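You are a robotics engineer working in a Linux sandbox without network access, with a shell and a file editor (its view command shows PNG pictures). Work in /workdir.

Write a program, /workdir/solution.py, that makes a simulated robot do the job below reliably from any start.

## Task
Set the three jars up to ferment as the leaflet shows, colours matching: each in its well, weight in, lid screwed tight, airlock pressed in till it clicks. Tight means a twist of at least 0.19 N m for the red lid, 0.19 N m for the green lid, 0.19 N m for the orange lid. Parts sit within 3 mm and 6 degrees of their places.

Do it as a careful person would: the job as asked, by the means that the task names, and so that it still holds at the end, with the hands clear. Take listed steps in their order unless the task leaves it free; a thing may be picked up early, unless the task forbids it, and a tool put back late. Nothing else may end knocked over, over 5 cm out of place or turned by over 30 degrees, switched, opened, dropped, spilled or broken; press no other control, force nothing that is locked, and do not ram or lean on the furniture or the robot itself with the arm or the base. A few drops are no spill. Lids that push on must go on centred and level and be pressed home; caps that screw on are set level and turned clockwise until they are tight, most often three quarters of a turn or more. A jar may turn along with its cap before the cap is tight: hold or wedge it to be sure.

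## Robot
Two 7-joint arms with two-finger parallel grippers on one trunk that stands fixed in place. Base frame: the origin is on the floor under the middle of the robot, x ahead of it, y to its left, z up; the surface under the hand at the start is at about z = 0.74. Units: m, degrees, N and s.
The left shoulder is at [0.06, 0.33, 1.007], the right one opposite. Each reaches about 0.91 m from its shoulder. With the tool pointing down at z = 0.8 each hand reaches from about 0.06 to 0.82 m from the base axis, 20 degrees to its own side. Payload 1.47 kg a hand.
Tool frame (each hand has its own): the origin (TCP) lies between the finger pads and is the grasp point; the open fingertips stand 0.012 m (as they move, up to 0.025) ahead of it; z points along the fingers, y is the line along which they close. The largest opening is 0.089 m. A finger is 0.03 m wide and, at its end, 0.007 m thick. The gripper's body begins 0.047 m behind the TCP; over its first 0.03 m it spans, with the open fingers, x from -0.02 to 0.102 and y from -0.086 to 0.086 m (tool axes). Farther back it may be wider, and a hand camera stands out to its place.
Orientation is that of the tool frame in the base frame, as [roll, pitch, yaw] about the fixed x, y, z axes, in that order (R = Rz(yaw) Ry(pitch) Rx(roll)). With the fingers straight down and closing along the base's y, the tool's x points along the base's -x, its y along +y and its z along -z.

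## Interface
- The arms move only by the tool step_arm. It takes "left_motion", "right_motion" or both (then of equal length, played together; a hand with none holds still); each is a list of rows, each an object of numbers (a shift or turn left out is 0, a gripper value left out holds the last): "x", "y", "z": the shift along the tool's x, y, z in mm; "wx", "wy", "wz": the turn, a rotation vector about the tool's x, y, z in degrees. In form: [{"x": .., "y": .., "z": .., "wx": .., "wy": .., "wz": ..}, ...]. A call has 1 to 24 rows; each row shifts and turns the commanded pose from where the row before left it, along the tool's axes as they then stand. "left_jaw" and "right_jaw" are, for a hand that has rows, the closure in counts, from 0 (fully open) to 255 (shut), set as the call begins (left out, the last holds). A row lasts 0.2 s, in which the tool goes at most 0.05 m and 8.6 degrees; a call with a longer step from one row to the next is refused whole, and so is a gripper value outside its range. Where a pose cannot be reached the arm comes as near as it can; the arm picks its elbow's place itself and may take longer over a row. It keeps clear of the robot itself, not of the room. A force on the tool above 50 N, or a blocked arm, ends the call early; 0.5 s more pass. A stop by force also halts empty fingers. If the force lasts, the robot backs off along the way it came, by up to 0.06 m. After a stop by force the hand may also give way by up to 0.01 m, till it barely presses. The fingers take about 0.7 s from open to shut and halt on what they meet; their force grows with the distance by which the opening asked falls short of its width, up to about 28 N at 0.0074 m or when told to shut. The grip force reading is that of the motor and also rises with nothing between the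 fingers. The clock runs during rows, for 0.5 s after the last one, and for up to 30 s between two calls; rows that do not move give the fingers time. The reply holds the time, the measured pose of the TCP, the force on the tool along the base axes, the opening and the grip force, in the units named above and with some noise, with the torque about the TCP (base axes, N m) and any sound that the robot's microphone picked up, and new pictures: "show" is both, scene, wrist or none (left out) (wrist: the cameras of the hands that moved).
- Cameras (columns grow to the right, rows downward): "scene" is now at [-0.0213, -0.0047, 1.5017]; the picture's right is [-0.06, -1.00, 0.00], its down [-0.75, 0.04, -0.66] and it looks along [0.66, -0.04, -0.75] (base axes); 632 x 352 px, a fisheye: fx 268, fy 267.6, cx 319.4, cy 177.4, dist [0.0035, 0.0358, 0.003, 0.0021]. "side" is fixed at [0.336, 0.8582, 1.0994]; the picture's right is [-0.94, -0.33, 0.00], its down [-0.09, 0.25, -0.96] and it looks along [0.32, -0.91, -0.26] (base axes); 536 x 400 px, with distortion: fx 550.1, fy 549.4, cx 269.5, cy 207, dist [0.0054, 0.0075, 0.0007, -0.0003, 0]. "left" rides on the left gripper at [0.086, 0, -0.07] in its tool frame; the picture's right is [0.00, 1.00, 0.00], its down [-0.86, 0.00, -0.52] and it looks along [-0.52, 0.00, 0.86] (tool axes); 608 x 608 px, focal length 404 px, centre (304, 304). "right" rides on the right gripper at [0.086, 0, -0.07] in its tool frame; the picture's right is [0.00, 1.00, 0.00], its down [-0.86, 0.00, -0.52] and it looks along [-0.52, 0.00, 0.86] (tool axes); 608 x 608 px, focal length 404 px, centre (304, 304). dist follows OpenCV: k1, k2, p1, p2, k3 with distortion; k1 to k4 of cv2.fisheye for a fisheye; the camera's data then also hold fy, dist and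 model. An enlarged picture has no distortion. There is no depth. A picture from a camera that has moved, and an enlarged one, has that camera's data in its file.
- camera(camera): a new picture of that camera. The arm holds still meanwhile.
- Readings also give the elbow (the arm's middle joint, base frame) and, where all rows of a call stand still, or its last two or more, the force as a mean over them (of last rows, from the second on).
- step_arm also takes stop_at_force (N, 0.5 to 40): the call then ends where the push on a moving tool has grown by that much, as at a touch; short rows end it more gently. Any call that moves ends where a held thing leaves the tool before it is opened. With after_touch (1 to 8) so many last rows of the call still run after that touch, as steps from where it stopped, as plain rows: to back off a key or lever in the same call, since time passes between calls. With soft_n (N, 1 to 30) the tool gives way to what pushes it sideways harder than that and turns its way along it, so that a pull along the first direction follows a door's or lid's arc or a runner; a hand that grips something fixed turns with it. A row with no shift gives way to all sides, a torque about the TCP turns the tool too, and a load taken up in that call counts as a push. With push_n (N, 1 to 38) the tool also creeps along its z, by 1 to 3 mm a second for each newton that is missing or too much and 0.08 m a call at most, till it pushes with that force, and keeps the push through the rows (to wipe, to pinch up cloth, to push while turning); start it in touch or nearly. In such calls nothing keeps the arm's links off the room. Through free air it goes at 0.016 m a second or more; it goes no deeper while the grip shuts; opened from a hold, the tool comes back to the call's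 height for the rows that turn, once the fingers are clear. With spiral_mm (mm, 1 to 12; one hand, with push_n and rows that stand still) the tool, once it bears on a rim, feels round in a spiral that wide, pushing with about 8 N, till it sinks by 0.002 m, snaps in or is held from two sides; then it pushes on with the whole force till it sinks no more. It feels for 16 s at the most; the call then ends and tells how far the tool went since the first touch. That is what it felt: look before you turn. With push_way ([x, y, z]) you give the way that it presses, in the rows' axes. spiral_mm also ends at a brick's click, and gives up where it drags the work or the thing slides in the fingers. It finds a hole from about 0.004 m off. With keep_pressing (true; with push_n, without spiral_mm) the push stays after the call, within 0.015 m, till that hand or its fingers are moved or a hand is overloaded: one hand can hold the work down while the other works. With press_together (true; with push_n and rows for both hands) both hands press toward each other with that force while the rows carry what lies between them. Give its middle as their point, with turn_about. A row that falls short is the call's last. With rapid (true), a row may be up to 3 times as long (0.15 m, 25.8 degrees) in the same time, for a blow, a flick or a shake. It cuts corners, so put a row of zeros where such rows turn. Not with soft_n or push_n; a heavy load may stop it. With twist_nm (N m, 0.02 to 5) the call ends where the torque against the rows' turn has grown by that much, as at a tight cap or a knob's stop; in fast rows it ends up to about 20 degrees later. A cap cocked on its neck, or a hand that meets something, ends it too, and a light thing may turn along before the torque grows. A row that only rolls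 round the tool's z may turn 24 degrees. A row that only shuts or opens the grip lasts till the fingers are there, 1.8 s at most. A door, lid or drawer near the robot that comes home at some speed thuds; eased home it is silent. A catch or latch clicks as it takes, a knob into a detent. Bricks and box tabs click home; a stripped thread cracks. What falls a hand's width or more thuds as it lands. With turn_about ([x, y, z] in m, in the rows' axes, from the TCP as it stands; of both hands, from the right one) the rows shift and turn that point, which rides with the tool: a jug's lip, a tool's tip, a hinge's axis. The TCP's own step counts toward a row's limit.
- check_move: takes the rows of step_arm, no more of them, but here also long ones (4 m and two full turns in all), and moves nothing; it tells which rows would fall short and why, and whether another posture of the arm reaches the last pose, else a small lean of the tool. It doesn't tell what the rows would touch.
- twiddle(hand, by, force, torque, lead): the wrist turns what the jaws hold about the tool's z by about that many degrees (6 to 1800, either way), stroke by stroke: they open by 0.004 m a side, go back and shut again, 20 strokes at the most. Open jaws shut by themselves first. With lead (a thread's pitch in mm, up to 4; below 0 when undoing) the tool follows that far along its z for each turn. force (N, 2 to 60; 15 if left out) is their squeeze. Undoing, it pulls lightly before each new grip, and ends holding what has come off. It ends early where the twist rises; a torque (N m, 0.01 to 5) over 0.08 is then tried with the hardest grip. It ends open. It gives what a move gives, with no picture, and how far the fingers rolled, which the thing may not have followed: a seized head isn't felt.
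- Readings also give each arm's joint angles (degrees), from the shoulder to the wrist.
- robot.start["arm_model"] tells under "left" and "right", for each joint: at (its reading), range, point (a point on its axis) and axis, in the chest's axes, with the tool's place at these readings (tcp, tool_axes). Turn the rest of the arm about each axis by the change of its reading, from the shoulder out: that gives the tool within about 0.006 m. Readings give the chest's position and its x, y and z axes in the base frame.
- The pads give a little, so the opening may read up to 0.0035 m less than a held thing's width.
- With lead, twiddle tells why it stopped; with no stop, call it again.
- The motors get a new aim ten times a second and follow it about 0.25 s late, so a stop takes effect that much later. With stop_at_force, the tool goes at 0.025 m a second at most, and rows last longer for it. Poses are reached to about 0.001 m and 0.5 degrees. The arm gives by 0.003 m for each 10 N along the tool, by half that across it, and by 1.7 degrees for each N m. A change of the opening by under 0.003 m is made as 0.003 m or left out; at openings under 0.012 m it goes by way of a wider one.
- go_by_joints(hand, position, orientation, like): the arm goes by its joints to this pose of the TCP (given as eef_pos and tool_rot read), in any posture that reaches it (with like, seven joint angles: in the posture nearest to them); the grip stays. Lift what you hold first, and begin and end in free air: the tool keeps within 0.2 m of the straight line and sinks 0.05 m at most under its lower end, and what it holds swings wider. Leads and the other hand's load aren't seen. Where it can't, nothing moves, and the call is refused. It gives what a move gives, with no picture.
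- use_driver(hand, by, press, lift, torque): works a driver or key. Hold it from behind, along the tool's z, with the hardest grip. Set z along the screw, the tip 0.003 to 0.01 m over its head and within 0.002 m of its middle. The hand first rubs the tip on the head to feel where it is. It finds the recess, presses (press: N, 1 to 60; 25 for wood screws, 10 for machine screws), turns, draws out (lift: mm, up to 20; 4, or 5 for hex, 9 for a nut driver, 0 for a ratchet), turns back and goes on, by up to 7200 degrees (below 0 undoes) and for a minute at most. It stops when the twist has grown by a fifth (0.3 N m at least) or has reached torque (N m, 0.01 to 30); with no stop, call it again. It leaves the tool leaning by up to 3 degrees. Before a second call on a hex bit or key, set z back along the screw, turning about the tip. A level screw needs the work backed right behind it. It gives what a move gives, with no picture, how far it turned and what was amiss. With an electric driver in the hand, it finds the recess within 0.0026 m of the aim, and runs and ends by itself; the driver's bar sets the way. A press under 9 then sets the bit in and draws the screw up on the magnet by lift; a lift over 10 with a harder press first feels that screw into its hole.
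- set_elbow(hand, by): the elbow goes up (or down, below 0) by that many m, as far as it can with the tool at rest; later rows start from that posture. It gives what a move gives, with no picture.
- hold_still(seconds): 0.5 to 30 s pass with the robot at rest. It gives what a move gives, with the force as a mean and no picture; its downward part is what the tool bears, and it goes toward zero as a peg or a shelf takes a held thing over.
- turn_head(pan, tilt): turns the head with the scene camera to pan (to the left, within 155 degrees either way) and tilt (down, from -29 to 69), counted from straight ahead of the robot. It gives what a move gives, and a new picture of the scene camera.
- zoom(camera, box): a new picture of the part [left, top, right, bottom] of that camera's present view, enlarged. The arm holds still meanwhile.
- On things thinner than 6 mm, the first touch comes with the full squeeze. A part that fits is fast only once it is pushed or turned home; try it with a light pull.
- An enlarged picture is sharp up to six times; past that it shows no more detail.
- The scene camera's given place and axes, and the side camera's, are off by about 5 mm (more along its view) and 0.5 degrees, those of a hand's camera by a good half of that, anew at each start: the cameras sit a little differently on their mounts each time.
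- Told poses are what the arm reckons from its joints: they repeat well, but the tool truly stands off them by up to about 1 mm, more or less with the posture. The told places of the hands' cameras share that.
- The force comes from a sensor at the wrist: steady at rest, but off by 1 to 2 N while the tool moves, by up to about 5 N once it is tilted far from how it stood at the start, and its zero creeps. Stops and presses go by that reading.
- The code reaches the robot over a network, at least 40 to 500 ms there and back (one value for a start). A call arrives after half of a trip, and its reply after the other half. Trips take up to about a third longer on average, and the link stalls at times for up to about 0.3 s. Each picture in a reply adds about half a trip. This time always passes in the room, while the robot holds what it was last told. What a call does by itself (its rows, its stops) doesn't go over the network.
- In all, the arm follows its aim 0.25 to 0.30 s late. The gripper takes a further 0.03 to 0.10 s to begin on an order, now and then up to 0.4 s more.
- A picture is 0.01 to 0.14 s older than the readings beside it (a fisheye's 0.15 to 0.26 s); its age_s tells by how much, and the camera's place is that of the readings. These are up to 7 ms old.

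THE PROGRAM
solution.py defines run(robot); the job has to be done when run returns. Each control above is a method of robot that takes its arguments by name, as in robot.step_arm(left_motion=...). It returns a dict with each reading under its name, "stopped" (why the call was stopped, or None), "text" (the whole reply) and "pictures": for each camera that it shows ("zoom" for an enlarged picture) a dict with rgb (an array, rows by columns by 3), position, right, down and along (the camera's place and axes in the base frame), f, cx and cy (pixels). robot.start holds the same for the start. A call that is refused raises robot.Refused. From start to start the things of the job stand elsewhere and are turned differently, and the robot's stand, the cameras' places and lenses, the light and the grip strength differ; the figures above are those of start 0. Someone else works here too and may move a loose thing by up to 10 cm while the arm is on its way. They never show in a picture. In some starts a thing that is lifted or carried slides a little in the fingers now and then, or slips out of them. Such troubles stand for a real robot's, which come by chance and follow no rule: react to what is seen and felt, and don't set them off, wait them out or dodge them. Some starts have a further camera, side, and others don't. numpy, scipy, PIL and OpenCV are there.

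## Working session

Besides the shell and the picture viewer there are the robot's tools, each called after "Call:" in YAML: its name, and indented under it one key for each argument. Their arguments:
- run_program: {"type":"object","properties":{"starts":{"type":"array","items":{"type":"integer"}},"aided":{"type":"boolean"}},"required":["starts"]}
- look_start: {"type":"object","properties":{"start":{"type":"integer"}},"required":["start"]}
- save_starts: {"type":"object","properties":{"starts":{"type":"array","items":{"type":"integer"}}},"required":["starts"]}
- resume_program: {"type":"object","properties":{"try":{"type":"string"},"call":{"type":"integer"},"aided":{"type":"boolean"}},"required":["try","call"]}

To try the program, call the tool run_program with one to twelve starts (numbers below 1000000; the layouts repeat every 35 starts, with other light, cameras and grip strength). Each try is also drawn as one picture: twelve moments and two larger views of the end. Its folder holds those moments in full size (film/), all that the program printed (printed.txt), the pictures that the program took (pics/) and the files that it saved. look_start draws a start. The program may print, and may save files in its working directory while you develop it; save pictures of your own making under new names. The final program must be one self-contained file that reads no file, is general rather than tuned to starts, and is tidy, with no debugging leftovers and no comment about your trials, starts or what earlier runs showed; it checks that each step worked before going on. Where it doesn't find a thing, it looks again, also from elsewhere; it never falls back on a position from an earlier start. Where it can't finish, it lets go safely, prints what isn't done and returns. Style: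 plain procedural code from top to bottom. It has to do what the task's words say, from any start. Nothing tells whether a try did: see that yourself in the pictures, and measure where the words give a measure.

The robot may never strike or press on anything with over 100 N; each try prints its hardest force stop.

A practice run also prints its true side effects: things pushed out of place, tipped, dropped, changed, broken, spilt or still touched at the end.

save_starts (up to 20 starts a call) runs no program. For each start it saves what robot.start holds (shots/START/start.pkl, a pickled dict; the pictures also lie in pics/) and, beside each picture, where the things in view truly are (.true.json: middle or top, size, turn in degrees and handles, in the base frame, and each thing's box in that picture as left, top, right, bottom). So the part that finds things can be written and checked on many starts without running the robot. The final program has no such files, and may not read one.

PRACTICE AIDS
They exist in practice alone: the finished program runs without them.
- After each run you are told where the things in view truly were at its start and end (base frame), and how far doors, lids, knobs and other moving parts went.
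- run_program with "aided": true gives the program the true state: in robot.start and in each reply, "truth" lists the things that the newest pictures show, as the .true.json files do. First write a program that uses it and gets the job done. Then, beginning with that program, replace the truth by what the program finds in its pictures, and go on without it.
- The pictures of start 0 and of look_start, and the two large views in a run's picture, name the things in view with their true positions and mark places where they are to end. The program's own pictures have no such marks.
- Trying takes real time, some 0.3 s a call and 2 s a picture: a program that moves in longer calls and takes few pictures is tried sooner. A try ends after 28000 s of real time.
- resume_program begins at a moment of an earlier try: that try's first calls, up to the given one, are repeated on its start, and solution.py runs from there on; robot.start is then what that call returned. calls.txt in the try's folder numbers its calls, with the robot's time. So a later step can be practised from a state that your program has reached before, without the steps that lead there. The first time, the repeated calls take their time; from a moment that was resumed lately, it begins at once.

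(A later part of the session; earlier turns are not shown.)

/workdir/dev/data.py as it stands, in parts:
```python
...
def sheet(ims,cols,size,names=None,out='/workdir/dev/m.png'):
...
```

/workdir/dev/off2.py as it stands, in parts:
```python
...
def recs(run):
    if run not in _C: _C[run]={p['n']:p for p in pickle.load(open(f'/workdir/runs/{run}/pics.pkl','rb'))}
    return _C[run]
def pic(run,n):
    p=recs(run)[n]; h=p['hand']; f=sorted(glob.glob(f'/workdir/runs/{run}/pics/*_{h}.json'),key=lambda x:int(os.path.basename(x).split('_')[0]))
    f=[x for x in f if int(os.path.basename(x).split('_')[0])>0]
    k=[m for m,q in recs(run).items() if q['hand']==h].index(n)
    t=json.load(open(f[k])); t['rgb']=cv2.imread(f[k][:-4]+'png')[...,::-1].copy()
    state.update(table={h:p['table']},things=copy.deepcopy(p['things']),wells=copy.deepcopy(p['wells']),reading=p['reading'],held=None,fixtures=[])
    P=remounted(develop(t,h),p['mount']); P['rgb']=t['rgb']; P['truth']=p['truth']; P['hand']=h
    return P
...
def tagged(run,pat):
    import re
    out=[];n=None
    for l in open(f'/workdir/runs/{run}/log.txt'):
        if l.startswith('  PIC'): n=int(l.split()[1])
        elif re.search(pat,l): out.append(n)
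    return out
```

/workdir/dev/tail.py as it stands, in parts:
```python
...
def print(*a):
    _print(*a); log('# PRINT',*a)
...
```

Call:
run_program:
  starts: [87,114,148,142,143,146,150,151,155,158,159,141]
  aided: true

```text
start 87: the program ran to its end; ended at 937 s after 537 calls; force stops 0; side effects: none; picture: runs/035_start87/film.png
truly, at the start (base frame, m): jar board middle [0.727, -0.062, 0.754], turned -88.0 degrees; beet jar middle [0.709, 0.288, 0.794], turned -100.0 degrees; glass weight middle [0.475, 0.163, 0.751], turned -97.0 degrees; bean jar middle [0.769, 0.394, 0.794], turned -114.0 degrees; glass weight middle [0.613, 0.258, 0.751], turned -129.0 degrees; carrot jar middle [0.767, 0.166, 0.794], turned -84.0 degrees; glass weight middle [0.608, 0.151, 0.751], turned -123.0 degrees; red lid middle [0.487, -0.323, 0.75], turned -101.0 degrees; red airlock middle [0.732, -0.36, 0.793], turned -109.0 degrees; green lid middle [0.621, -0.377, 0.75], turned -75.0 degrees; green airlock middle [0.709, -0.426, 0.793], turned -109.0 degrees; orange lid middle [0.583, -0.258, 0.75], turned -101.0 degrees; orange airlock middle [0.755, -0.294, 0.793], turned -109.0 degrees
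truly, at the end (base frame, m): jar board middle [0.728, -0.062, 0.754], turned -88.0 degrees; beet jar middle [0.726, 0.044, 0.802], turned -115.0 degrees; glass weight middle [0.733, -0.168, 0.829], turned -131.0 degrees; bean jar middle [0.729, -0.061, 0.802], turned -161.0 degrees; glass weight middle [0.725, 0.044, 0.829], turned -161.0 degrees; carrot jar middle [0.733, -0.166, 0.802], turned -92.0 degrees; glass weight middle [0.729, -0.061, 0.829], turned -154.0 degrees; red lid middle [0.726, 0.044, 0.854], turned -115.0 degrees; red airlock middle [0.726, 0.044, 0.89], turned -124.0 degrees; green lid middle [0.729, -0.061, 0.854], turned 116.0 degrees; green airlock middle [0.729, -0.061, 0.89], turned -72.0 degrees; orange lid middle [0.733, -0.166, 0.854], turned -141.0 degrees; orange airlock middle [0.733, -0.166, 0.89], turned -129.0 degrees
All three jars are set up.
calls 537 t 936.6 real 1255 cpu 47

start 114: the program ran to its end; ended at 707 s after 426 calls; force stops 0; side effects: none; picture: runs/035_start114/film.png
truly, at the start (base frame, m): jar board middle [0.726, -0.051, 0.754], turned -91.0 degrees; beet jar middle [0.804, 0.31, 0.794], turned -80.0 degrees; glass weight middle [0.525, 0.325, 0.751], turned -93.0 degrees; bean jar middle [0.646, 0.392, 0.794], turned -123.0 degrees; glass weight middle [0.562, 0.233, 0.751], turned -91.0 degrees; carrot jar middle [0.751, 0.215, 0.794], turned -96.0 degrees; glass weight middle [0.488, 0.037, 0.751], turned -85.0 degrees; red lid middle [0.439, -0.377, 0.75], turned -111.0 degrees; red airlock middle [0.738, -0.363, 0.793], turned -89.0 degrees; green lid middle [0.616, -0.345, 0.75], turned -101.0 degrees; green airlock middle [0.74, -0.433, 0.793], turned -89.0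 degrees; orange lid middle [0.537, -0.226, 0.75], turned -87.0 degrees; orange airlock middle [0.736, -0.293, 0.793], turned -89.0 degrees
truly, at the end (base frame, m): jar board middle [0.725, -0.051, 0.754], turned -91.0 degrees; beet jar middle [0.727, 0.053, 0.802], turned -132.0 degrees; glass weight middle [0.726, 0.054, 0.83], turned 137.0 degrees; bean jar middle [0.724, -0.051, 0.802], turned -153.0 degrees; glass weight middle [0.562, 0.233, 0.751], turned -91.0 degrees; carrot jar middle [0.723, -0.156, 0.802], turned -132.0 degrees; glass weight middle [0.488, 0.037, 0.751], turned -85.0 degrees; red lid middle [0.439, -0.377, 0.75], turned -111.0 degrees; red airlock middle [0.738, -0.363, 0.793], turned -89.0 degrees; green lid middle [0.616, -0.345, 0.75], turned -101.0 degrees; green airlock middle [0.74, -0.433, 0.793], turned -89.0 degrees; orange lid middle [0.537, -0.226, 0.75], turned -87.0 degrees; orange airlock middle [0.736, -0.293, 0.793], turned -89.0 degrees
The red jar: it slipped out of the fingers.
The red weight: it slipped out of the fingers.
The red weight: it is nowhere to be seen.
The red weight: it is nowhere to be seen.
The red weight: it is nowhere to be seen.
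The red weight: it is nowhere to be seen.
The red weight: it is nowhere to be seen.
The red weight: it is nowhere to be seen.
The red weight: it is nowhere to be seen.
The red weight: it is nowhere to be seen.
The red weight: it is nowhere to be seen.
Stopping: the red weight could not be placed.
Not done: the red weight is not in its jar; the green weight is not in its jar; the orange weight is not in its jar; the red lid is not screwed tight; the green lid is not screwed tight; the orange lid is not screwed tight; the red airlock is not pressed in; the green airlock is not pressed in; the orange airlock is not pressed in.
calls 426 t 706.6 real 879 cpu 49

start 148: the program ran to its end; ended at 1104 s after 667 calls; force stops 0; side effects: none; picture: runs/035_start148/film.png
truly, at the start (base frame, m): jar board middle [0.701, -0.048, 0.754], turned -89.0 degrees; beet jar middle [0.817, 0.167, 0.794], turned -74.0 degrees; glass weight middle [0.467, 0.237, 0.751], turned -91.0 degrees; bean jar middle [0.831, 0.31, 0.794], turned -57.0 degrees; glass weight middle [0.539, 0.262, 0.751], turned -72.0 degrees; carrot jar middle [0.673, 0.223, 0.794], turned -98.0 degrees; glass weight middle [0.589, 0.184, 0.751], turned -58.0 degrees; red lid middle [0.455, -0.345, 0.75], turned -128.0 degrees; red airlock middle [0.694, -0.401, 0.793], turned -100.0 degrees; green lid middle [0.556, -0.377, 0.75], turned -77.0 degrees; green airlock middle [0.682, -0.47, 0.793], turned -100.0 degrees; orange lid middle [0.597, -0.135, 0.75], turned -118.0 degrees; orange airlock middle [0.707, -0.332, 0.793], turned -100.0 degrees
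truly, at the end (base frame, m): jar board middle [0.703, -0.046, 0.754], turned -89.0 degrees; beet jar middle [0.702, 0.059, 0.802], turned -90.0 degrees; glass weight middle [0.705, -0.15, 0.829], turned -139.0 degrees; bean jar middle [0.704, -0.046, 0.802], turned -90.0 degrees; glass weight middle [0.702, 0.059, 0.829], turned -89.0 degrees; carrot jar middle [0.705, -0.15, 0.802], turned -121.0 degrees; glass weight middle [0.705, -0.046, 0.829], turned -89.0 degrees; red lid middle [0.702, 0.059, 0.854], turned -146.0 degrees; red airlock middle [0.702, 0.059, 0.89], turned -114.0 degrees; green lid middle [0.704, -0.046, 0.854], turned -72.0 degrees; green airlock middle [0.704, -0.046, 0.89], turned -56.0 degrees; orange lid middle [0.705, -0.15, 0.854], turned 55.0 degrees; orange airlock middle [0.705, -0.15, 0.89], turned -85.0 degrees; airlock stand middle [0.694, -0.401, 0.754], turned -100.0 degrees
All three jars are set up.
calls 667 t 1104.2 real 1558 cpu 55

start 142: the program ran to its end; ended at 956 s after 552 calls; force stops 0; side effects: none; picture: runs/035_start142/film.png
truly, at the start (base frame, m): jar board middle [0.72, -0.053, 0.754], turned -89.0 degrees; beet jar middle [0.794, 0.281, 0.794], turned -77.0 degrees; glass weight middle [0.574, 0.291, 0.751], turned -70.0 degrees; bean jar middle [0.69, 0.39, 0.794], turned -106.0 degrees; glass weight middle [0.472, 0.203, 0.751], turned -116.0 degrees; carrot jar middle [0.703, 0.202, 0.794], turned -77.0 degrees; glass weight middle [0.53, 0.017, 0.751], turned -56.0 degrees; red lid middle [0.559, -0.437, 0.75], turned -110.0 degrees; red airlock middle [0.711, -0.396, 0.793], turned -96.0 degrees; green lid middle [0.468, -0.266, 0.75], turned -87.0 degrees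; green airlock middle [0.703, -0.466, 0.793], turned -96.0 degrees; orange lid middle [0.499, -0.163, 0.75], turned -119.0 degrees; orange airlock middle [0.719, -0.326, 0.793], turned -96.0 degrees; airlock stand middle [0.711, -0.396, 0.754], turned -96.0 degrees
truly, at the end (base frame, m): jar board middle [0.721, -0.051, 0.754], turned -89.0 degrees; beet jar middle [0.719, 0.054, 0.802], turned -103.0 degrees; glass weight middle [0.72, 0.053, 0.829], turned -88.0 degrees; bean jar middle [0.721, -0.05, 0.802], turned -141.0 degrees; glass weight middle [0.721, -0.052, 0.829], turned -143.0 degrees; carrot jar middle [0.723, -0.156, 0.802], turned -102.0 degrees; glass weight middle [0.723, -0.156, 0.829], turned -74.0 degrees; red lid middle [0.719, 0.054, 0.854], turned -137.0 degrees; red airlock middle [0.719, 0.054, 0.89], turned -126.0 degrees; green lid middle [0.721, -0.05, 0.854], turned -121.0 degrees; green airlock middle [0.721, -0.05, 0.89], turned -58.0 degrees; orange lid middle [0.723, -0.156, 0.854], turned -162.0 degrees; orange airlock middle [0.723, -0.156, 0.89], turned -82.0 degrees; airlock stand middle [0.711, -0.396, 0.754], turned -96.0 degrees
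The red lid: it is no longer there.
All three jars are set up.
calls 552 t 956.2 real 1333 cpu 44

start 143: the program ran to its end; ended at 881 s after 536 calls; force stops 0; side effects: none; picture: runs/035_start143/film.png
truly, at the start (base frame, m): jar board middle [0.685, -0.05, 0.754], turned -90.0 degrees; beet jar middle [0.839, 0.248, 0.794], turned -100.0 degrees; glass weight middle [0.497, 0.166, 0.751], turned -97.0 degrees; bean jar middle [0.655, 0.424, 0.794], turned -93.0 degrees; glass weight middle [0.599, 0.244, 0.751], turned -102.0 degrees; carrot jar middle [0.835, 0.058, 0.794], turned -104.0 degrees; glass weight middle [0.496, 0.029, 0.751], turned -118.0 degrees; red lid middle [0.448, -0.417, 0.75], turned -94.0 degrees; red airlock middle [0.734, -0.34, 0.793], turned -96.0 degrees; green lid middle [0.617, -0.342, 0.75], turned -114.0 degrees; green airlock middle [0.726, -0.41, 0.793], turned -96.0 degrees; orange lid middle [0.505, -0.212, 0.75], turned -100.0 degrees; orange airlock middle [0.741, -0.27, 0.793], turned -96.0 degrees; airlock stand middle [0.734, -0.34, 0.754], turned -96.0 degrees
truly, at the end (base frame, m): jar board middle [0.686, -0.049, 0.754], turned -90.0 degrees; beet jar middle [0.686, 0.056, 0.802], turned -129.0 degrees; glass weight middle [0.687, -0.048, 0.829], turned -121.0 degrees; bean jar middle [0.687, -0.049, 0.802], turned -142.0 degrees; glass weight middle [0.687, 0.056, 0.829], turned -116.0 degrees; carrot jar middle [0.687, -0.154, 0.802], turned -130.0 degrees; glass weight middle [0.687, -0.154, 0.829], turned -154.0 degrees; red lid middle [0.686, 0.056, 0.854], turned -97.0 degrees; red airlock middle [0.686, 0.056, 0.89], turned -125.0 degrees; green lid middle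 [0.687, -0.049, 0.854], turned -175.0 degrees; green airlock middle [0.687, -0.049, 0.89], turned -73.0 degrees; orange lid middle [0.687, -0.154, 0.854], turned -144.0 degrees; orange airlock middle [0.687, -0.154, 0.89], turned -51.0 degrees
All three jars are set up.
calls 536 t 881.0 real 1281 cpu 44

start 146: the program ran to its end; ended at 1066 s after 576 calls; force stops 0; side effects: none; picture: runs/035_start146/film.png
truly, at the start (base frame, m): jar board middle [0.723, -0.047, 0.754], turned -84.0 degrees; beet jar middle [0.816, 0.284, 0.794], turned -49.0 degrees; glass weight middle [0.589, 0.301, 0.751], turned -93.0 degrees; bean jar middle [0.721, 0.389, 0.794], turned -86.0 degrees; glass weight middle [0.492, 0.143, 0.751], turned -96.0 degrees; carrot jar middle [0.662, 0.231, 0.794], turned -96.0 degrees; glass weight middle [0.552, 0.073, 0.751], turned -125.0 degrees; red lid middle [0.445, -0.32, 0.75], turned -122.0 degrees; red airlock middle [0.707, -0.345, 0.793], turned -86.0 degrees; green lid middle [0.601, -0.372, 0.75], turned -77.0 degrees; green airlock middle [0.712, -0.415, 0.793], turned -86.0 degrees; orange lid middle [0.505, -0.135, 0.75], turned -122.0 degrees; orange airlock middle [0.701, -0.276, 0.793], turned -86.0 degrees; airlock stand middle [0.707, -0.345, 0.754], turned -86.0 degrees
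truly, at the end (base frame, m): jar board middle [0.724, -0.046, 0.754], turned -84.0 degrees; beet jar middle [0.713, 0.059, 0.802], turned -74.0 degrees; glass weight middle [0.712, 0.059, 0.829], turned -120.0 degrees; bean jar middle [0.725, -0.045, 0.802], turned -115.0 degrees; glass weight middle [0.725, -0.046, 0.829], turned -118.0 degrees; carrot jar middle [0.735, -0.15, 0.802], turned -119.0 degrees; glass weight middle [0.735, -0.149, 0.829], turned -159.0 degrees; red lid middle [0.713, 0.059, 0.854], turned -136.0 degrees; red airlock middle [0.713, 0.059, 0.89], turned 8.0 degrees; green lid middle [0.725, -0.045, 0.854], turned -66.0 degrees; green airlock middle [0.725, -0.045, 0.89], turned -63.0 degrees; orange lid middle [0.735, -0.15, 0.854], turned -179.0 degrees; orange airlock middle [0.735, -0.15, 0.89], turned -70.0 degrees
All three jars are set up.
calls 576 t 1066.1 real 1434 cpu 42

start 150: the program ran to its end; ended at 968 s after 561 calls; force stops 0; side effects: none; picture: runs/035_start150/film.png
truly, at the start (base frame, m): jar board middle [0.722, -0.059, 0.754], turned -90.0 degrees; beet jar middle [0.836, 0.237, 0.794], turned -53.0 degrees; glass weight middle [0.45, 0.264, 0.751], turned -59.0 degrees; bean jar middle [0.693, 0.292, 0.794], turned -72.0 degrees; glass weight middle [0.588, 0.253, 0.751], turned -100.0 degrees; carrot jar middle [0.707, 0.172, 0.794], turned -98.0 degrees; glass weight middle [0.542, 0.029, 0.751], turned -106.0 degrees; red lid middle [0.494, -0.393, 0.75], turned -122.0 degrees; red airlock middle [0.732, -0.361, 0.793], turned -69.0 degrees; green lid middle [0.615, -0.38, 0.75], turned -84.0 degrees; green airlock middle [0.757, -0.427, 0.793], turned -69.0 degrees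; orange lid middle [0.566, -0.134, 0.75], turned -57.0 degrees; orange airlock middle [0.708, -0.296, 0.793], turned -69.0 degrees
truly, at the end (base frame, m): jar board middle [0.723, -0.058, 0.754], turned -90.0 degrees; beet jar middle [0.723, 0.048, 0.802], turned -81.0 degrees; glass weight middle [0.726, -0.057, 0.829], turned -101.0 degrees; bean jar middle [0.724, -0.057, 0.802], turned -109.0 degrees; glass weight middle [0.723, 0.047, 0.829], turned -113.0 degrees; carrot jar middle [0.723, -0.162, 0.802], turned -155.0 degrees; glass weight middle [0.724, -0.162, 0.829], turned -127.0 degrees; red lid middle [0.723, 0.048, 0.854], turned -97.0 degrees; red airlock middle [0.723, 0.048, 0.89], turned 5.0 degrees; green lid middle [0.724, -0.057, 0.854], turned -76.0 degrees; green airlock middle [0.724, -0.057, 0.89], turned -33.0 degrees; orange lid middle [0.723, -0.162, 0.854], turned -104.0 degrees; orange airlock middle [0.723, -0.162, 0.89], turned -66.0 degrees
The red lid: it slipped out of the fingers.
All three jars are set up.
calls 561 t 968.2 real 1328 cpu 46

start 151: the program ran to its end; ended at 1205 s after 616 calls; force stops 0; side effects: none; picture: runs/035_start151/film.png
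truly, at the start (base frame, m): jar board middle [0.685, -0.05, 0.754], turned -90.0 degrees; beet jar middle [0.866, 0.288, 0.794], turned -93.0 degrees; glass weight middle [0.585, 0.315, 0.751], turned -86.0 degrees; bean jar middle [0.745, 0.387, 0.794], turned -82.0 degrees; glass weight middle [0.511, 0.218, 0.751], turned -87.0 degrees; carrot jar middle [0.807, 0.092, 0.794], turned -66.0 degrees; glass weight middle [0.675, 0.227, 0.751], turned -61.0 degrees; red lid middle [0.501, -0.376, 0.75], turned -75.0 degrees; red airlock middle [0.756, -0.375, 0.793], turned -70.0 degrees; green lid middle [0.632, -0.373, 0.75], turned -108.0 degrees; green airlock middle [0.78, -0.441, 0.793], turned -70.0 degrees; orange lid middle [0.529, -0.212, 0.75], turned -78.0 degrees; orange airlock middle [0.732, -0.309, 0.793], turned -70.0 degrees
truly, at the end (base frame, m): jar board middle [0.686, -0.049, 0.754], turned -90.0 degrees; beet jar middle [0.686, 0.056, 0.802], turned -121.0 degrees; glass weight middle [0.688, 0.056, 0.829], turned -111.0 degrees; bean jar middle [0.687, -0.048, 0.802], turned -116.0 degrees; glass weight middle [0.686, -0.153, 0.829], turned -122.0 degrees; carrot jar middle [0.686, -0.153, 0.802], turned -93.0 degrees; glass weight middle [0.686, -0.047, 0.829], turned 9.0 degrees; red lid middle [0.686, 0.056, 0.854], turned -88.0 degrees; red airlock middle [0.686, 0.056, 0.89], turned 7.0 degrees; green lid middle [0.687, -0.048, 0.854], turned -94.0 degrees; green airlock middle [0.687, -0.048, 0.89], turned -31.0 degrees; orange lid middle [0.686, -0.153, 0.854], turned -116.0 degrees; orange airlock middle [0.686, -0.153, 0.89], turned -63.0 degrees
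The green weight: it slipped out of the fingers.
All three jars are set up.
calls 616 t 1205.1 real 1544 cpu 67

start 155: the program ran to its end; ended at 470 s after 265 calls; force stops 0; side effects: none; picture: runs/035_start155/film.png
truly, at the start (base frame, m): jar board middle [0.721, -0.048, 0.754], turned -90.0 degrees; beet jar middle [0.846, 0.23, 0.794], turned -86.0 degrees; glass weight middle [0.503, 0.299, 0.751], turned -84.0 degrees; bean jar middle [0.695, 0.322, 0.794], turned -63.0 degrees; glass weight middle [0.481, 0.183, 0.751], turned -116.0 degrees; carrot jar middle [0.724, 0.187, 0.794], turned -117.0 degrees; glass weight middle [0.613, 0.057, 0.751], turned -108.0 degrees; red lid middle [0.457, -0.339, 0.75], turned -63.0 degrees; red airlock middle [0.741, -0.402, 0.793], turned -99.0 degrees; green lid middle [0.64, -0.374, 0.75], turned -62.0 degrees; green airlock middle [0.73, -0.471, 0.793], turned -99.0 degrees; orange lid middle [0.557, -0.268, 0.75], turned -99.0 degrees; orange airlock middle [0.752, -0.333, 0.793], turned -99.0 degrees
truly, at the end (base frame, m): jar board middle [0.721, -0.048, 0.754], turned -90.0 degrees; beet jar middle [0.72, 0.056, 0.802], turned -105.0 degrees; glass weight middle [0.711, 0.137, 0.763], turned -130.0 degrees; bean jar middle [0.72, -0.048, 0.802], turned -91.0 degrees; glass weight middle [0.481, 0.183, 0.751], turned -116.0 degrees; carrot jar middle [0.721, -0.154, 0.802], turned -153.0 degrees; glass weight middle [0.613, 0.057, 0.751], turned -108.0 degrees; red lid middle [0.457, -0.339, 0.75], turned -63.0 degrees; red airlock middle [0.741, -0.402, 0.793], turned -99.0 degrees; green lid middle [0.64, -0.374, 0.75], turned -62.0 degrees; green airlock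 middle [0.73, -0.471, 0.793], turned -99.0 degrees; orange lid middle [0.557, -0.268, 0.75], turned -99.0 degrees; orange airlock middle [0.752, -0.333, 0.793], turned -99.0 degrees
The red weight: it slipped out of the fingers.
The red weight: the fingers met something.
The red weight: the fingers met something.
The red weight: the fingers met something.
The red weight: the fingers met something.
The red weight: the fingers met something.
The red weight: the fingers met something.
The red weight: the fingers met something.
The red weight: the fingers met something.
The red weight: the fingers met something.
Stopping: the red weight could not be placed.
Not done: the red weight is not in its jar; the green weight is not in its jar; the orange weight is not in its jar; the red lid is not screwed tight; the green lid is not screwed tight; the orange lid is not screwed tight; the red airlock is not pressed in; the green airlock is not pressed in; the orange airlock is not pressed in.
calls 265 t 470.2 real 604 cpu 33

start 158: the program ran to its end; ended at 667 s after 414 calls; force stops 0; side effects: none; picture: runs/035_start158/film.png
truly, at the start (base frame, m): jar board middle [0.695, -0.047, 0.754], turned -87.0 degrees; beet jar middle [0.825, 0.282, 0.794], turned -43.0 degrees; glass weight middle [0.445, 0.209, 0.751], turned -103.0 degrees; bean jar middle [0.675, 0.307, 0.794], turned -111.0 degrees; glass weight middle [0.521, 0.255, 0.751], turned -101.0 degrees; carrot jar middle [0.651, 0.205, 0.794], turned -97.0 degrees; glass weight middle [0.582, 0.092, 0.751], turned -75.0 degrees; red lid middle [0.613, -0.483, 0.75], turned -70.0 degrees; red airlock middle [0.725, -0.381, 0.793], turned -100.0 degrees; green lid middle [0.52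, -0.345, 0.75], turned -70.0 degrees; green airlock middle [0.713, -0.45, 0.793], turned -100.0 degrees; orange lid middle [0.481, -0.147, 0.75], turned -113.0 degrees; orange airlock middle [0.737, -0.312, 0.793], turned -100.0 degrees; airlock stand middle [0.725, -0.381, 0.754], turned -100.0 degrees
truly, at the end (base frame, m): 
The orange lid: the fingers did not close on it.
The orange lid: its jar is not seen in its well.
The orange lid: its jar is not seen in its well.
The orange lid: its jar is not seen in its well.
The orange lid: its jar is not seen in its well.
The orange lid: its jar is not seen in its well.
The orange lid: its jar is not seen in its well.
The orange lid: its jar is not seen in its well.
The orange lid: its jar is not seen in its well.
The orange lid: its jar is not seen in its well.
The orange lid: its jar is not seen in its well.
Stopping: the orange lid could not be placed.
Not done: the orange lid is not screwed tight; the red airlock is not pressed in; the green airlock is not pressed in; the orange airlock is not pressed in.
calls 414 t 666.9 real 927 cpu 36

start 159: the program ran to its end; ended at 876 s after 522 calls; force stops 0; side effects: none; picture: runs/035_start159/film.png
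truly, at the start (base frame, m): jar board middle [0.71, -0.042, 0.754], turned -95.0 degrees; beet jar middle [0.801, 0.32, 0.794], turned -90.0 degrees; glass weight middle [0.523, 0.316, 0.751], turned -59.0 degrees; bean jar middle [0.631, 0.394, 0.794], turned -85.0 degrees; glass weight middle [0.463, 0.106, 0.751], turned -112.0 degrees; carrot jar middle [0.705, 0.197, 0.794], turned -92.0 degrees; glass weight middle [0.474, 0.025, 0.751], turned -60.0 degrees; red lid middle [0.599, -0.426, 0.75], turned -111.0 degrees; red airlock middle [0.714, -0.36, 0.793], turned -97.0 degrees; green lid middle [0.528, -0.24, 0.75], turned -121.0 degrees; green airlock middle [0.706, -0.429, 0.793], turned -97.0 degrees; orange lid middle [0.617, -0.267, 0.75], turned -90.0 degrees; orange airlock middle [0.722, -0.29, 0.793], turned -97.0 degrees; airlock stand middle [0.714, -0.36, 0.754], turned -97.0 degrees
truly, at the end (base frame, m): jar board middle [0.712, -0.042, 0.754], turned -95.0 degrees; beet jar middle [0.72, 0.063, 0.802], turned -116.0 degrees; glass weight middle [0.72, 0.061, 0.829], turned -87.0 degrees; bean jar middle [0.713, -0.042, 0.802], turned -147.0 degrees; glass weight middle [0.713, -0.042, 0.829], turned -134.0 degrees; carrot jar middle [0.703, -0.146, 0.802], turned -117.0 degrees; glass weight middle [0.703, -0.146, 0.829], turned -93.0 degrees; red lid middle [0.72, 0.063, 0.854], turned -111.0 degrees; red airlock middle [0.72, 0.063, 0.89], turned -127.0 degrees; green lid middle [0.713, -0.042, 0.854], turned -160.0 degrees; green airlock middle [0.713, -0.042, 0.89], turned -58.0 degrees; orange lid middle [0.703, -0.146, 0.854], turned -144.0 degrees; orange airlock middle [0.703, -0.146, 0.89], turned -81.0 degrees
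The green jar: it is no longer there.
The red weight: it slipped out of the fingers.
All three jars are set up.
calls 522 t 875.6 real 1219 cpu 44

start 141: the program ran to its end; ended at 1208 s after 612 calls; force stops 0; side effects: none; picture: runs/035_start141/film.png
truly, at the start (base frame, m): jar board middle [0.685, -0.045, 0.754], turned -86.0 degrees; beet jar middle [0.825, 0.263, 0.794], turned -49.0 degrees; glass weight middle [0.472, 0.3, 0.751], turned -110.0 degrees; bean jar middle [0.672, 0.309, 0.794], turned -122.0 degrees; glass weight middle [0.569, 0.276, 0.751], turned -78.0 degrees; carrot jar middle [0.677, 0.208, 0.794], turned -105.0 degrees; glass weight middle [0.574, 0.191, 0.751], turned -98.0 degrees; red lid middle [0.503, -0.345, 0.75], turned -87.0 degrees; red airlock middle [0.709, -0.372, 0.793], turned -83.0 degrees; green lid middle [0.595, -0.371, 0.75], turned -72.0 degrees; green airlock middle [0.717, -0.442, 0.793], turned -83.0 degrees; orange lid middle [0.542, -0.195, 0.75], turned -64.0 degrees; orange airlock middle [0.701, -0.303, 0.793], turned -83.0 degrees
truly, at the end (base frame, m): jar board middle [0.688, -0.045, 0.754], turned -86.0 degrees; beet jar middle [0.681, 0.06, 0.802], turned -74.0 degrees; glass weight middle [0.688, -0.046, 0.829], turned -153.0 degrees; bean jar middle [0.689, -0.045, 0.802], turned -156.0 degrees; glass weight middle [0.682, 0.061, 0.829], turned -107.0 degrees; carrot jar middle [0.696, -0.149, 0.802], turned -85.0 degrees; glass weight middle [0.696, -0.151, 0.829], turned -135.0 degrees; red lid middle [0.681, 0.06, 0.854], turned -96.0 degrees; red airlock middle [0.681, 0.06, 0.89], turned 3.0 degrees; green lid middle [0.689, -0.045, 0.854],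 turned -47.0 degrees; green airlock middle [0.689, -0.045, 0.89], turned -44.0 degrees; orange lid middle [0.696, -0.149, 0.854], turned -104.0 degrees; orange airlock middle [0.696, -0.149, 0.89], turned -67.0 degrees; airlock stand middle [0.709, -0.372, 0.754], turned -83.0 degrees
All three jars are set up.
calls 612 t 1207.4 real 1573 cpu 56
```

```bash
cd /workdir; f=runs/035_start158/log.txt; n=$(grep -n 'did not close' $f | head -1 | cut -d: -f1); sed -n "$((n-32)),$((n+12))p" $f | cut -c1-210
```

```text
344 588.6 r 0.4858 -0.1448 0.9066 | -179.9 0.1 29.9 F 0.1 0.3 0.4 T -0.06 0.03 -0.01 g 0.0801 q -9 3 33 123 -2 53 -4
345 593.4 r 0.4857 -0.1444 0.8006 | -179.9 0.1 29.9 F 0.1 0.2 0.4 T -0.03 0.03 -0.01 g 0.0801 q -9 17 32 128 -14 37 4
  PIC 346 right
347 594.4 r 0.4858 -0.1445 0.8006 | -179.9 0.1 29.9 F 0.2 0.0 0.5 T -0.01 0.04 -0.01 g 0.0801 q -9 17 32 128 -14 37 4
348 596.6 r 0.4857 -0.1445 0.7646 | -179.9 0.2 29.9 F -0.1 0.3 0.5 T -0.05 0.01 -0.01 g 0.0801 q -6 22 29 129 -19 32 7
349 598.2 r 0.4855 -0.1445 0.7644 | -179.9 0.2 29.9 F 0.1 0.2 0.7 T -0.03 0.03 -0.01 g 0.0597 q -6 22 29 129 -19 32 8
# picked orange lid [ 0.4804 -0.1476  0.74  ] tilt 0.0 sc 0.70 sup 0.87 err [-0.6 -0.6 -0. ] true tilt 0 z 0.74
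350 601.0 r 0.4851 -0.1445 0.8197 | -179.9 0.0 30.0 F 0.3 0.0 0.3 T -0.01 0.05 -0.01 g 0.0597 q -9 14 33 128 -12 39 2
  PIC 351 right
# inspect [-5.8 -0.  24.6] lean -0.2 best 0.86 err [ 0.  -0.4  0.1] true tilt 0 z 0.795
352 604.3 r 0.6032 -0.1701 0.8192 | -179.9 -0.1 60.3 F 0.2 0.3 0.2 T -0.06 0.04 0.0 g 0.06 q -11 32 31 103 -21 50 -29
353 606.3 r 0.6025 -0.1697 0.8898 | -179.9 -0.1 60.7 F 0.1 0.0 0.3 T 0.0 0.03 -0.01 g 0.06 q -14 26 36 100 -17 59 -32
354 608.5 r 0.7048 -0.1462 0.8935 | 179.6 -0.2 60.4 F -0.3 -0.3 4.8 T 0.0 -0.09 -0.01 g 0.06 q -1 48 30 63 -23 73 -33
  PIC 355 right
# inspect [-5.8 -0.  24.6] lean -0.2 best 0.74 err [-1.  -2.2 -0.2] true tilt 3 z 0.867
356 610.2 r 0.7043 -0.1465 0.8935 | 179.5 -0.2 60.4 F 0.6 0.2 4.1 T 0.02 -0.08 0.0 g 0.06 q -1 48 30 63 -23 73 -33
357 611.3 r 0.7041 -0.1471 0.8934 | 179.8 -0.2 60.4 F 0.1 0.0 0.3 T -0.01 0.03 -0.01 g 0.06 q -1 48 30 63 -23 73 -33 stopped in row 3 (right hand): the force on the tool changed by as much as was asked; 
358 612.9 r 0.7029 -0.1476 0.8988 | 179.9 0.5 60.4 F 0.3 0.1 0.1 T -0.03 0.05 -0.01 g 0.06 q -1 48 30 62 -23 75 -33
  PIC 359 right
# inspect [-5.8 -0.  24.6] lean -0.2 best 0.71 err [-0.1 -1.8 -0.8] true tilt 2 z 0.874
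360 614.5 r 0.7039 -0.1467 0.8987 | 179.9 0.5 60.4 F 0.2 0.1 0.2 T -0.03 0.04 -0.01 g 0.06 q 0 48 30 61 -23 75 -33
361 616.4 r 0.7039 -0.1465 0.886 | -179.8 0.0 60.4 F 0.4 0.1 1.0 T -0.02 0.01 -0.01 g 0.06 q -1 49 29 63 -23 73 -33 stopped in row 6 (right hand): the force on the tool changed by as much as was asked; 
362 617.2 r 0.7033 -0.1464 0.8913 | -179.8 0.1 60.4 F 0.3 0.1 0.2 T -0.03 0.05 -0.01 g 0.06 q -1 48 30 63 -22 73 -34
363 618.0 r 0.7036 -0.1485 0.8912 | -179.8 0.0 60.4 F 0.2 0.2 0.3 T -0.04 0.05 -0.01 g 0.06 q -1 48 30 63 -22 73 -34
364 619.7 r 0.7033 -0.1483 0.8834 | -180.0 0.0 60.4 F 0.2 0.2 0.0 T -0.03 0.04 -0.01 g 0.06 q -1 48 29 64 -23 72 -33 stopped in row 6 (right hand): the force on the tool changed by as much as was asked; 
365 620.6 r 0.7029 -0.1485 0.8886 | -180.0 0.0 60.4 F 0.2 -0.2 -0.1 T 0.02 0.05 -0.01 g 0.06 q -1 48 29 64 -22 72 -34
366 621.5 r 0.7025 -0.1466 0.889 | 180.0 0.2 60.6 F 0.3 -0.4 0.3 T 0.04 0.05 -0.01 g 0.06 q -1 48 29 63 -23 73 -34
367 623.5 r 0.7027 -0.1466 0.8765 | 180.0 0.2 60.6 F 0.3 0.1 0.4 T -0.02 0.05 -0.01 g 0.06 q -1 49 29 64 -23 71 -33 stopped in row 7 (right hand): the force on the tool changed by as much as was asked; 
368 625.0 r 0.7027 -0.1464 0.8766 | -180.0 0.2 60.7 F 0.2 0.1 0.5 T -0.02 0.04 -0.01 g 0.074 q -1 49 29 64 -23 71 -33
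369 625.8 r 0.7021 -0.1471 0.8654 | -180.0 0.2 60.7 F 0.2 0.2 0.4 T -0.05 0.04 -0.01 g 0.074 q -1 49 29 66 -23 70 -33
370 hold_still
371 629.0 r 0.7026 -0.1472 0.865 | -179.8 0.4 60.8 F 0.2 0.0 0.4 T -0.02 0.04 -0.01 g 0.0 q -1 49 29 65 -23 70 -33
# PRINT The orange lid: the fingers did not close on it.
# RECOVER
372 630.4 r 0.7026 -0.1472 0.865 | -179.8 0.4 60.8 F 0.3 0.2 0.5 T -0.04 0.05 0.0 g 0.0041 q -1 49 29 65 -23 70 -33
373 631.6 r 0.7027 -0.1467 0.9139 | -179.8 0.4 60.9 F 0.0 0.3 0.0 T -0.06 0.02 -0.01 g 0.0041 q 0 47 29 60 -22 77 -35
374 633.6 r 0.6339 -0.1716 0.9162 | 179.9 -12.0 15.4 F 0.4 0.3 0.2 T -0.06 0.08 -0.02 g 0.0041 q -7 20 25 105 -12 44 8
  PIC 375 right
  refind orange mouth [ 0.707  -0.1491  0.7486] tilt 0.0 sc 0.14 sup 0.08 err [-19.   -6.1  -4.4] true tilt 42 z 0.742
# PRINT The orange lid: its jar is not seen in its well.
# RECOVER
376 635.0 r 0.6341 -0.1712 0.9164 | 179.9 -12.0 15.5 F 0.3 0.3 0.4 T -0.06 0.06 -0.02 g 0.0041 q -7 20 25 105 -12 45 8
377 635.9 r 0.6341 -0.1713 0.9164 | 179.9 -12.0 15.5 F 0.1 0.3 0.4 T -0.05 0.03 -0.02 g 0.0041 q -7 20 25 105 -12 45 8
378 636.7 r 0.6342 -0.1701 0.9154 | 179.9 -12.0 15.5 F 0.2 0.3 0.5 T -0.06 0.06 -0.02 g 0.0041 q -7 20 25 105 -12 44 8
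  PIC 379 right
```

```bash
cd /workdir; f=runs/035_start114/log.txt; n=$(grep -n 'red weight: it slipped' $f | head -1 | cut -d: -f1); sed -n "$((n-14)),$((n+14))p" $f | cut -c1-210; echo; f=runs/035_start155/log.txt; n=$(grep -n 'red weight: it slipped' $f | head -1 | cut -d: -f1); sed -n "$((n-7)),\$p" $f | grep -E '^#|stopped' | grep -v 'RECOVER\|LOOK\|# study' | cut -c1-170 | head -30
```

```text
120 229.4 l 0.5211 0.3237 0.8021 | 179.9 -5.8 0.1 F 0.3 0.1 0.1 T 0.0 0.03 -0.02 g 0.036 q 0 11 1 135 0 27 1
121 231.1 l 0.5218 0.3238 0.7814 | 179.9 -5.8 0.0 F -0.1 -0.1 -0.1 T 0.02 -0.02 0.0 g 0.036 q 0 14 1 135 0 24 1
122 232.6 l 0.5218 0.3237 0.7814 | 179.9 -5.8 0.0 F -0.2 0.0 0.0 T 0.0 -0.02 -0.01 g 0.0136 q 0 14 1 135 0 24 1
# picked red weight [0.5248 0.3234 0.74  ] tilt 0.0 sc 0.91 sup 1.00 err [-0.2 -0.6  0. ] true tilt 0 z 0.74
123 235.6 l 0.5218 0.3238 0.8318 | 179.9 -5.8 0.0 F 0.1 0.1 -0.4 T 0.0 0.0 0.0 g 0.0136 q 0 7 1 134 0 32 1
  PIC 124 left
# inspect [-1.6  0.8 41.8] lean 5.8 best 0.72 err [-0.6 -1.   0.1] true tilt 0 z 0.79
125 241.2 l 0.6683 0.1069 0.8321 | -179.9 -6.1 -22.7 F -0.3 0.5 -0.6 T -0.07 -0.06 -0.03 g 0.0136 q 13 38 8 87 -7 48 1
126 242.5 l 0.6667 0.1072 0.9075 | -179.9 -6.1 -22.6 F 0.2 -0.1 -0.4 T 0.01 0.02 -0.01 g 0.0136 q 13 33 9 83 -5 58 0
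127 244.4 l 0.7242 0.0529 0.9073 | -179.9 -6.0 -22.6 F 0.1 0.6 -0.8 T -0.08 0.0 0.0 g 0.0136 q 18 53 8 48 -7 72 2
  PIC 128 left
# inspect [-1.6  0.8 41.8] lean 5.8 best 0.58 err [-0.5 -0.8 -0.4] true tilt 0 z 0.866
129 246.2 l 0.7248 0.053 0.9078 | 179.9 -5.7 -22.6 F 0.0 0.1 -0.2 T 0.0 0.0 -0.01 g 0.0136 q 18 54 8 46 -7 73 2
130 247.4 l 0.724 0.0528 0.8985 | 179.9 -5.6 -22.6 F -0.1 -0.2 -0.3 T 0.02 -0.02 0.0 g 0.0 q 18 54 8 47 -7 72 2 stopped in row 4 (left hand): the held thing left the tool; the commanded pose is now the measured
# PRINT The red weight: it slipped out of the fingers.
# RECOVER
131 248.8 l 0.7243 0.0528 0.8988 | 179.9 -5.6 -22.6 F 0.0 0.5 0.0 T -0.07 0.0 -0.01 g 0.0 q 18 54 8 47 -7 72 2
132 250.5 l 0.7243 0.0528 0.8988 | 179.9 -5.6 -22.6 F -0.1 -0.1 0.1 T 0.01 -0.02 0.0 g 0.004 q 18 54 8 47 -7 72 2
133 251.4 l 0.7244 0.053 0.9063 | 179.9 -5.6 -22.6 F 0.3 -0.1 0.0 T 0.03 0.04 -0.01 g 0.004 q 18 54 8 46 -7 73 2
134 252.5 l 0.6623 0.0785 0.9076 | -179.9 -12.2 -22.7 F -0.3 -0.1 -0.5 T 0.03 -0.06 0.0 g 0.004 q 14 30 9 90 -6 48 4
  PIC 135 left
  refind red mouth [0.7267 0.0513 0.7472] tilt 0.0 sc 0.68 sup 1.00 err [-0.3 -1.7 -0.8] true tilt 0 z 0.748
  refind red weight [0.7255 0.0515 0.8179] tilt 0.0 sc 0.87 sup 0.26 err [-0.5 -2.5 -1.1] true tilt 139 z 0.804
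# LOOK weight_is_in False red
136 254.1 l 0.7242 0.0529 0.9067 | 179.9 -14.9 -22.7 F 0.6 0.1 0.3 T -0.02 0.06 -0.03 g 0.0888 q 16 43 9 70 -7 52 3
  PIC 137 left
# locate left False red weight [0.724  0.0528 0.74  ] tilt 0.0 sc 0.91 sup 1.00 err [ -2.   -1.2 -79. ] true tilt 139 z 0.804
138 259.0 l 0.4216 0.5991 0.9997 | 180.0 0.1 36.5 F -0.1 0.0 -0.2 T 0.01 -0.02 -0.01 g 0.0888 q -16 -4 -19 116 -1 68 1
139 turn_head

# picked red weight [0.5032 0.2981 0.74  ] tilt 0.0 sc 0.88 sup 1.00 err [ 0.2 -0.9 -0. ] true tilt 0 z 0.74
# inspect [-3.   0.3 41.4] lean 5.0 best 0.76 err [-0.8 -0.3 -0.5] true tilt 0 z 0.79
122 227.8 l 0.7047 0.1405 0.9071 | -179.9 -5.1 -22.6 F 0.0 0.1 -0.4 T -0.02 -0.01 -0.01 g 0.0 q 3 40 18 71 -13 64 0 stopped in row 3 (left hand): the held thing left the 
# PRINT The red weight: it slipped out of the fingers.
# locate left True red weight [0.7122 0.1358 0.7623] tilt 116.0 sc 0.61 sup 0.76 err [  0.2 -11.1  -5.5] true tilt 64 z 0.734
# grip red weight left off -73 lean 50 cost 517 RELAY
138 252.6 l 0.7116 0.1261 0.7932 | 179.8 -50.1 -89.8 F -0.5 0.0 0.8 T -0.01 -0.04 0.0 g 0.0584 q -30 71 56 76 -2 48 -91 stopped in row 9 (left hand): the force on the too
# PRINT The red weight: the fingers met something.
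# locate left True red weight [0.712  0.1357 0.7623] tilt 115.8 sc 0.61 sup 0.82 err [ -0.  -11.2  -5.4] true tilt 64 z 0.734
# grip red weight left off -73 lean 50 cost 577 RELAY
153 276.7 l 0.7114 0.1249 0.7927 | -179.9 -50.0 -90.0 F 0.3 0.2 1.3 T 0.03 0.02 0.0 g 0.0619 q -30 72 56 77 -4 47 -90 stopped in row 9 (left hand): the force on the tool 
# PRINT The red weight: the fingers met something.
# locate left True red weight [0.7119 0.1265 0.758 ] tilt 64.1 sc 0.76 sup 0.72 err [-0.1 -0.6 -0.2] true tilt 64 z 0.734
# grip red weight left off -73 lean 60 cost 325 RELAY
168 300.8 l 0.7125 0.1355 0.7866 | -180.0 -59.9 -89.8 F -0.4 1.9 0.0 T 0.0 -0.04 0.1 g 0.0619 q -36 81 63 75 -5 50 -95 stopped in row 9 (left hand): the force on the tool
# PRINT The red weight: the fingers met something.
# locate left True red weight [0.7118 0.1355 0.7623] tilt 116.0 sc 0.60 sup 0.74 err [ -0.1 -11.4  -5.5] true tilt 64 z 0.734
# grip red weight left off 107 lean -30 cost 677 RELAY
184 328.3 l 0.7126 0.1276 0.7887 | -179.8 30.0 90.5 F -0.4 1.1 0.7 T 0.0 -0.06 0.06 g 0.0619 q 0 52 12 74 25 51 83 stopped in row 9 (left hand): the force on the tool cha
# PRINT The red weight: the fingers met something.
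# locate left True red weight [0.7118 0.1357 0.7623] tilt 116.0 sc 0.61 sup 0.73 err [ -0.2 -11.2  -5.5] true tilt 64 z 0.734
# grip red weight left off -73 lean 50 cost 700 RELAY
199 355.1 l 0.7102 0.1245 0.7927 | -179.9 -49.8 -90.2 F -0.1 0.2 0.7 T -0.04 0.02 0.0 g 0.0619 q -30 71 56 77 -3 47 -91 stopped in row 9 (left hand): the force on the too
# PRINT The red weight: the fingers met something.
# locate left True red weight [0.7119 0.1356 0.7623] tilt 115.9 sc 0.61 sup 0.83 err [ -0.1 -11.3  -5.5] true tilt 64 z 0.734
# grip red weight left off 107 lean -30 cost 737 RELAY
215 380.9 l 0.7123 0.1268 0.7891 | 179.9 30.0 89.9 F -0.4 1.5 0.7 T -0.03 -0.05 0.05 g 0.0619 q 1 52 11 74 26 52 82 stopped in row 9 (left hand): the force on the tool ch
# PRINT The red weight: the fingers met something.
# locate left True red weight [0.7116 0.1355 0.7623] tilt 115.7 sc 0.61 sup 0.77 err [  0.6 -11.4  -5.4] true tilt 64 z 0.734
# grip red weight left off -73 lean 50 cost 760 RELAY
```

```bash
cd /workdir/dev; python3 - <<'E'
from off2 import *
ims=[];lab=[]
n155=tagged('035_start155','locate left True red weight')
for run,n in (('035_start158',343),('035_start158',355),('035_start158',359),('035_start158',375),('035_start114',135),('035_start155',n155[1])):
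    if n not in recs(run): n=max(k for k in recs(run) if k<n)
    P=pic(run,n); ims.append(cv2.convertScaleAbs(P['rgb'],alpha=1.2)); lab.append(f'{run}:{n}')
    print(run,n,[(t['name'],t['centre'],t['tilt']) for t in P['truth'] if t['name'] in ('carrot jar','orange lid')])
sheet(ims,3,500,lab)
E
cd ..; f=runs/035_start158/log.txt; sed -n '/LOOK lid_is_tight True green/,/picked orange lid/p' $f | cut -c1-180
```

```text
035_start158 343 [('carrot jar', [0.701, -0.151, 0.802], 0), ('orange lid', [0.481, -0.147, 0.75], 0)]
035_start158 355 [('carrot jar', [0.722, -0.144, 0.808], 33), ('orange lid', [0.703, -0.149, 0.879], 3)]
035_start158 359 [('carrot jar', [0.723, -0.144, 0.808], 34), ('orange lid', [0.7, -0.151, 0.885], 2)]
035_start158 375 [('carrot jar', [0.726, -0.143, 0.807], 42), ('orange lid', [0.61, -0.176, 0.752], 177)]
035_start114 135 [('carrot jar', [0.723, -0.156, 0.802], 0), ('orange lid', [0.537, -0.226, 0.75], 0)]
035_start155 133 [('carrot jar', [0.721, -0.154, 0.802], 0), ('orange lid', [0.557, -0.268, 0.75], 0)]
# LOOK lid_is_tight True green lid [ 0.6955 -0.0464  0.8436] tilt 0.2 sc 0.85 sup 1.00 err [ 0.5 -1.4 -0.4] true tilt 0 z 0.844
340 584.0 r 0.6325 -0.1707 0.9074 | -179.9 -12.3 15.6 F 0.2 0.0 0.4 T -0.03 0.05 -0.01 g 0.0801 q -9 20 27 106 -13 43 9
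  PIC 341 right
  refind orange mouth [ 0.7009 -0.1522  0.747 ] tilt 0.0 sc 0.58 sup 1.00 err [-0.1 -1.2 -1. ] true tilt 0 z 0.748
# LOOK lid_is_tight False orange
342 585.9 r 0.4834 -0.1453 0.9057 | 179.8 -15.0 23.3 F 0.3 0.4 0.4 T -0.07 0.06 -0.02 g 0.0887 q -9 -6 33 139 6 31 -4
  PIC 343 right
# locate right True orange lid [ 0.4807 -0.1473  0.74  ] tilt 0.0 sc 0.70 sup 0.87 err [-0.3 -0.3 -0. ] true tilt 0 z 0.74
# grip orange lid right off 6 lean 0 cost 1 direct
344 588.6 r 0.4858 -0.1448 0.9066 | -179.9 0.1 29.9 F 0.1 0.3 0.4 T -0.06 0.03 -0.01 g 0.0801 q -9 3 33 123 -2 53 -4
345 593.4 r 0.4857 -0.1444 0.8006 | -179.9 0.1 29.9 F 0.1 0.2 0.4 T -0.03 0.03 -0.01 g 0.0801 q -9 17 32 128 -14 37 4
  PIC 346 right
347 594.4 r 0.4858 -0.1445 0.8006 | -179.9 0.1 29.9 F 0.2 0.0 0.5 T -0.01 0.04 -0.01 g 0.0801 q -9 17 32 128 -14 37 4
348 596.6 r 0.4857 -0.1445 0.7646 | -179.9 0.2 29.9 F -0.1 0.3 0.5 T -0.05 0.01 -0.01 g 0.0801 q -6 22 29 129 -19 32 7
349 598.2 r 0.4855 -0.1445 0.7644 | -179.9 0.2 29.9 F 0.1 0.2 0.7 T -0.03 0.03 -0.01 g 0.0597 q -6 22 29 129 -19 32 8
# picked orange lid [ 0.4804 -0.1476  0.74  ] tilt 0.0 sc 0.70 sup 0.87 err [-0.6 -0.6 -0. ] true tilt 0 z 0.74
```

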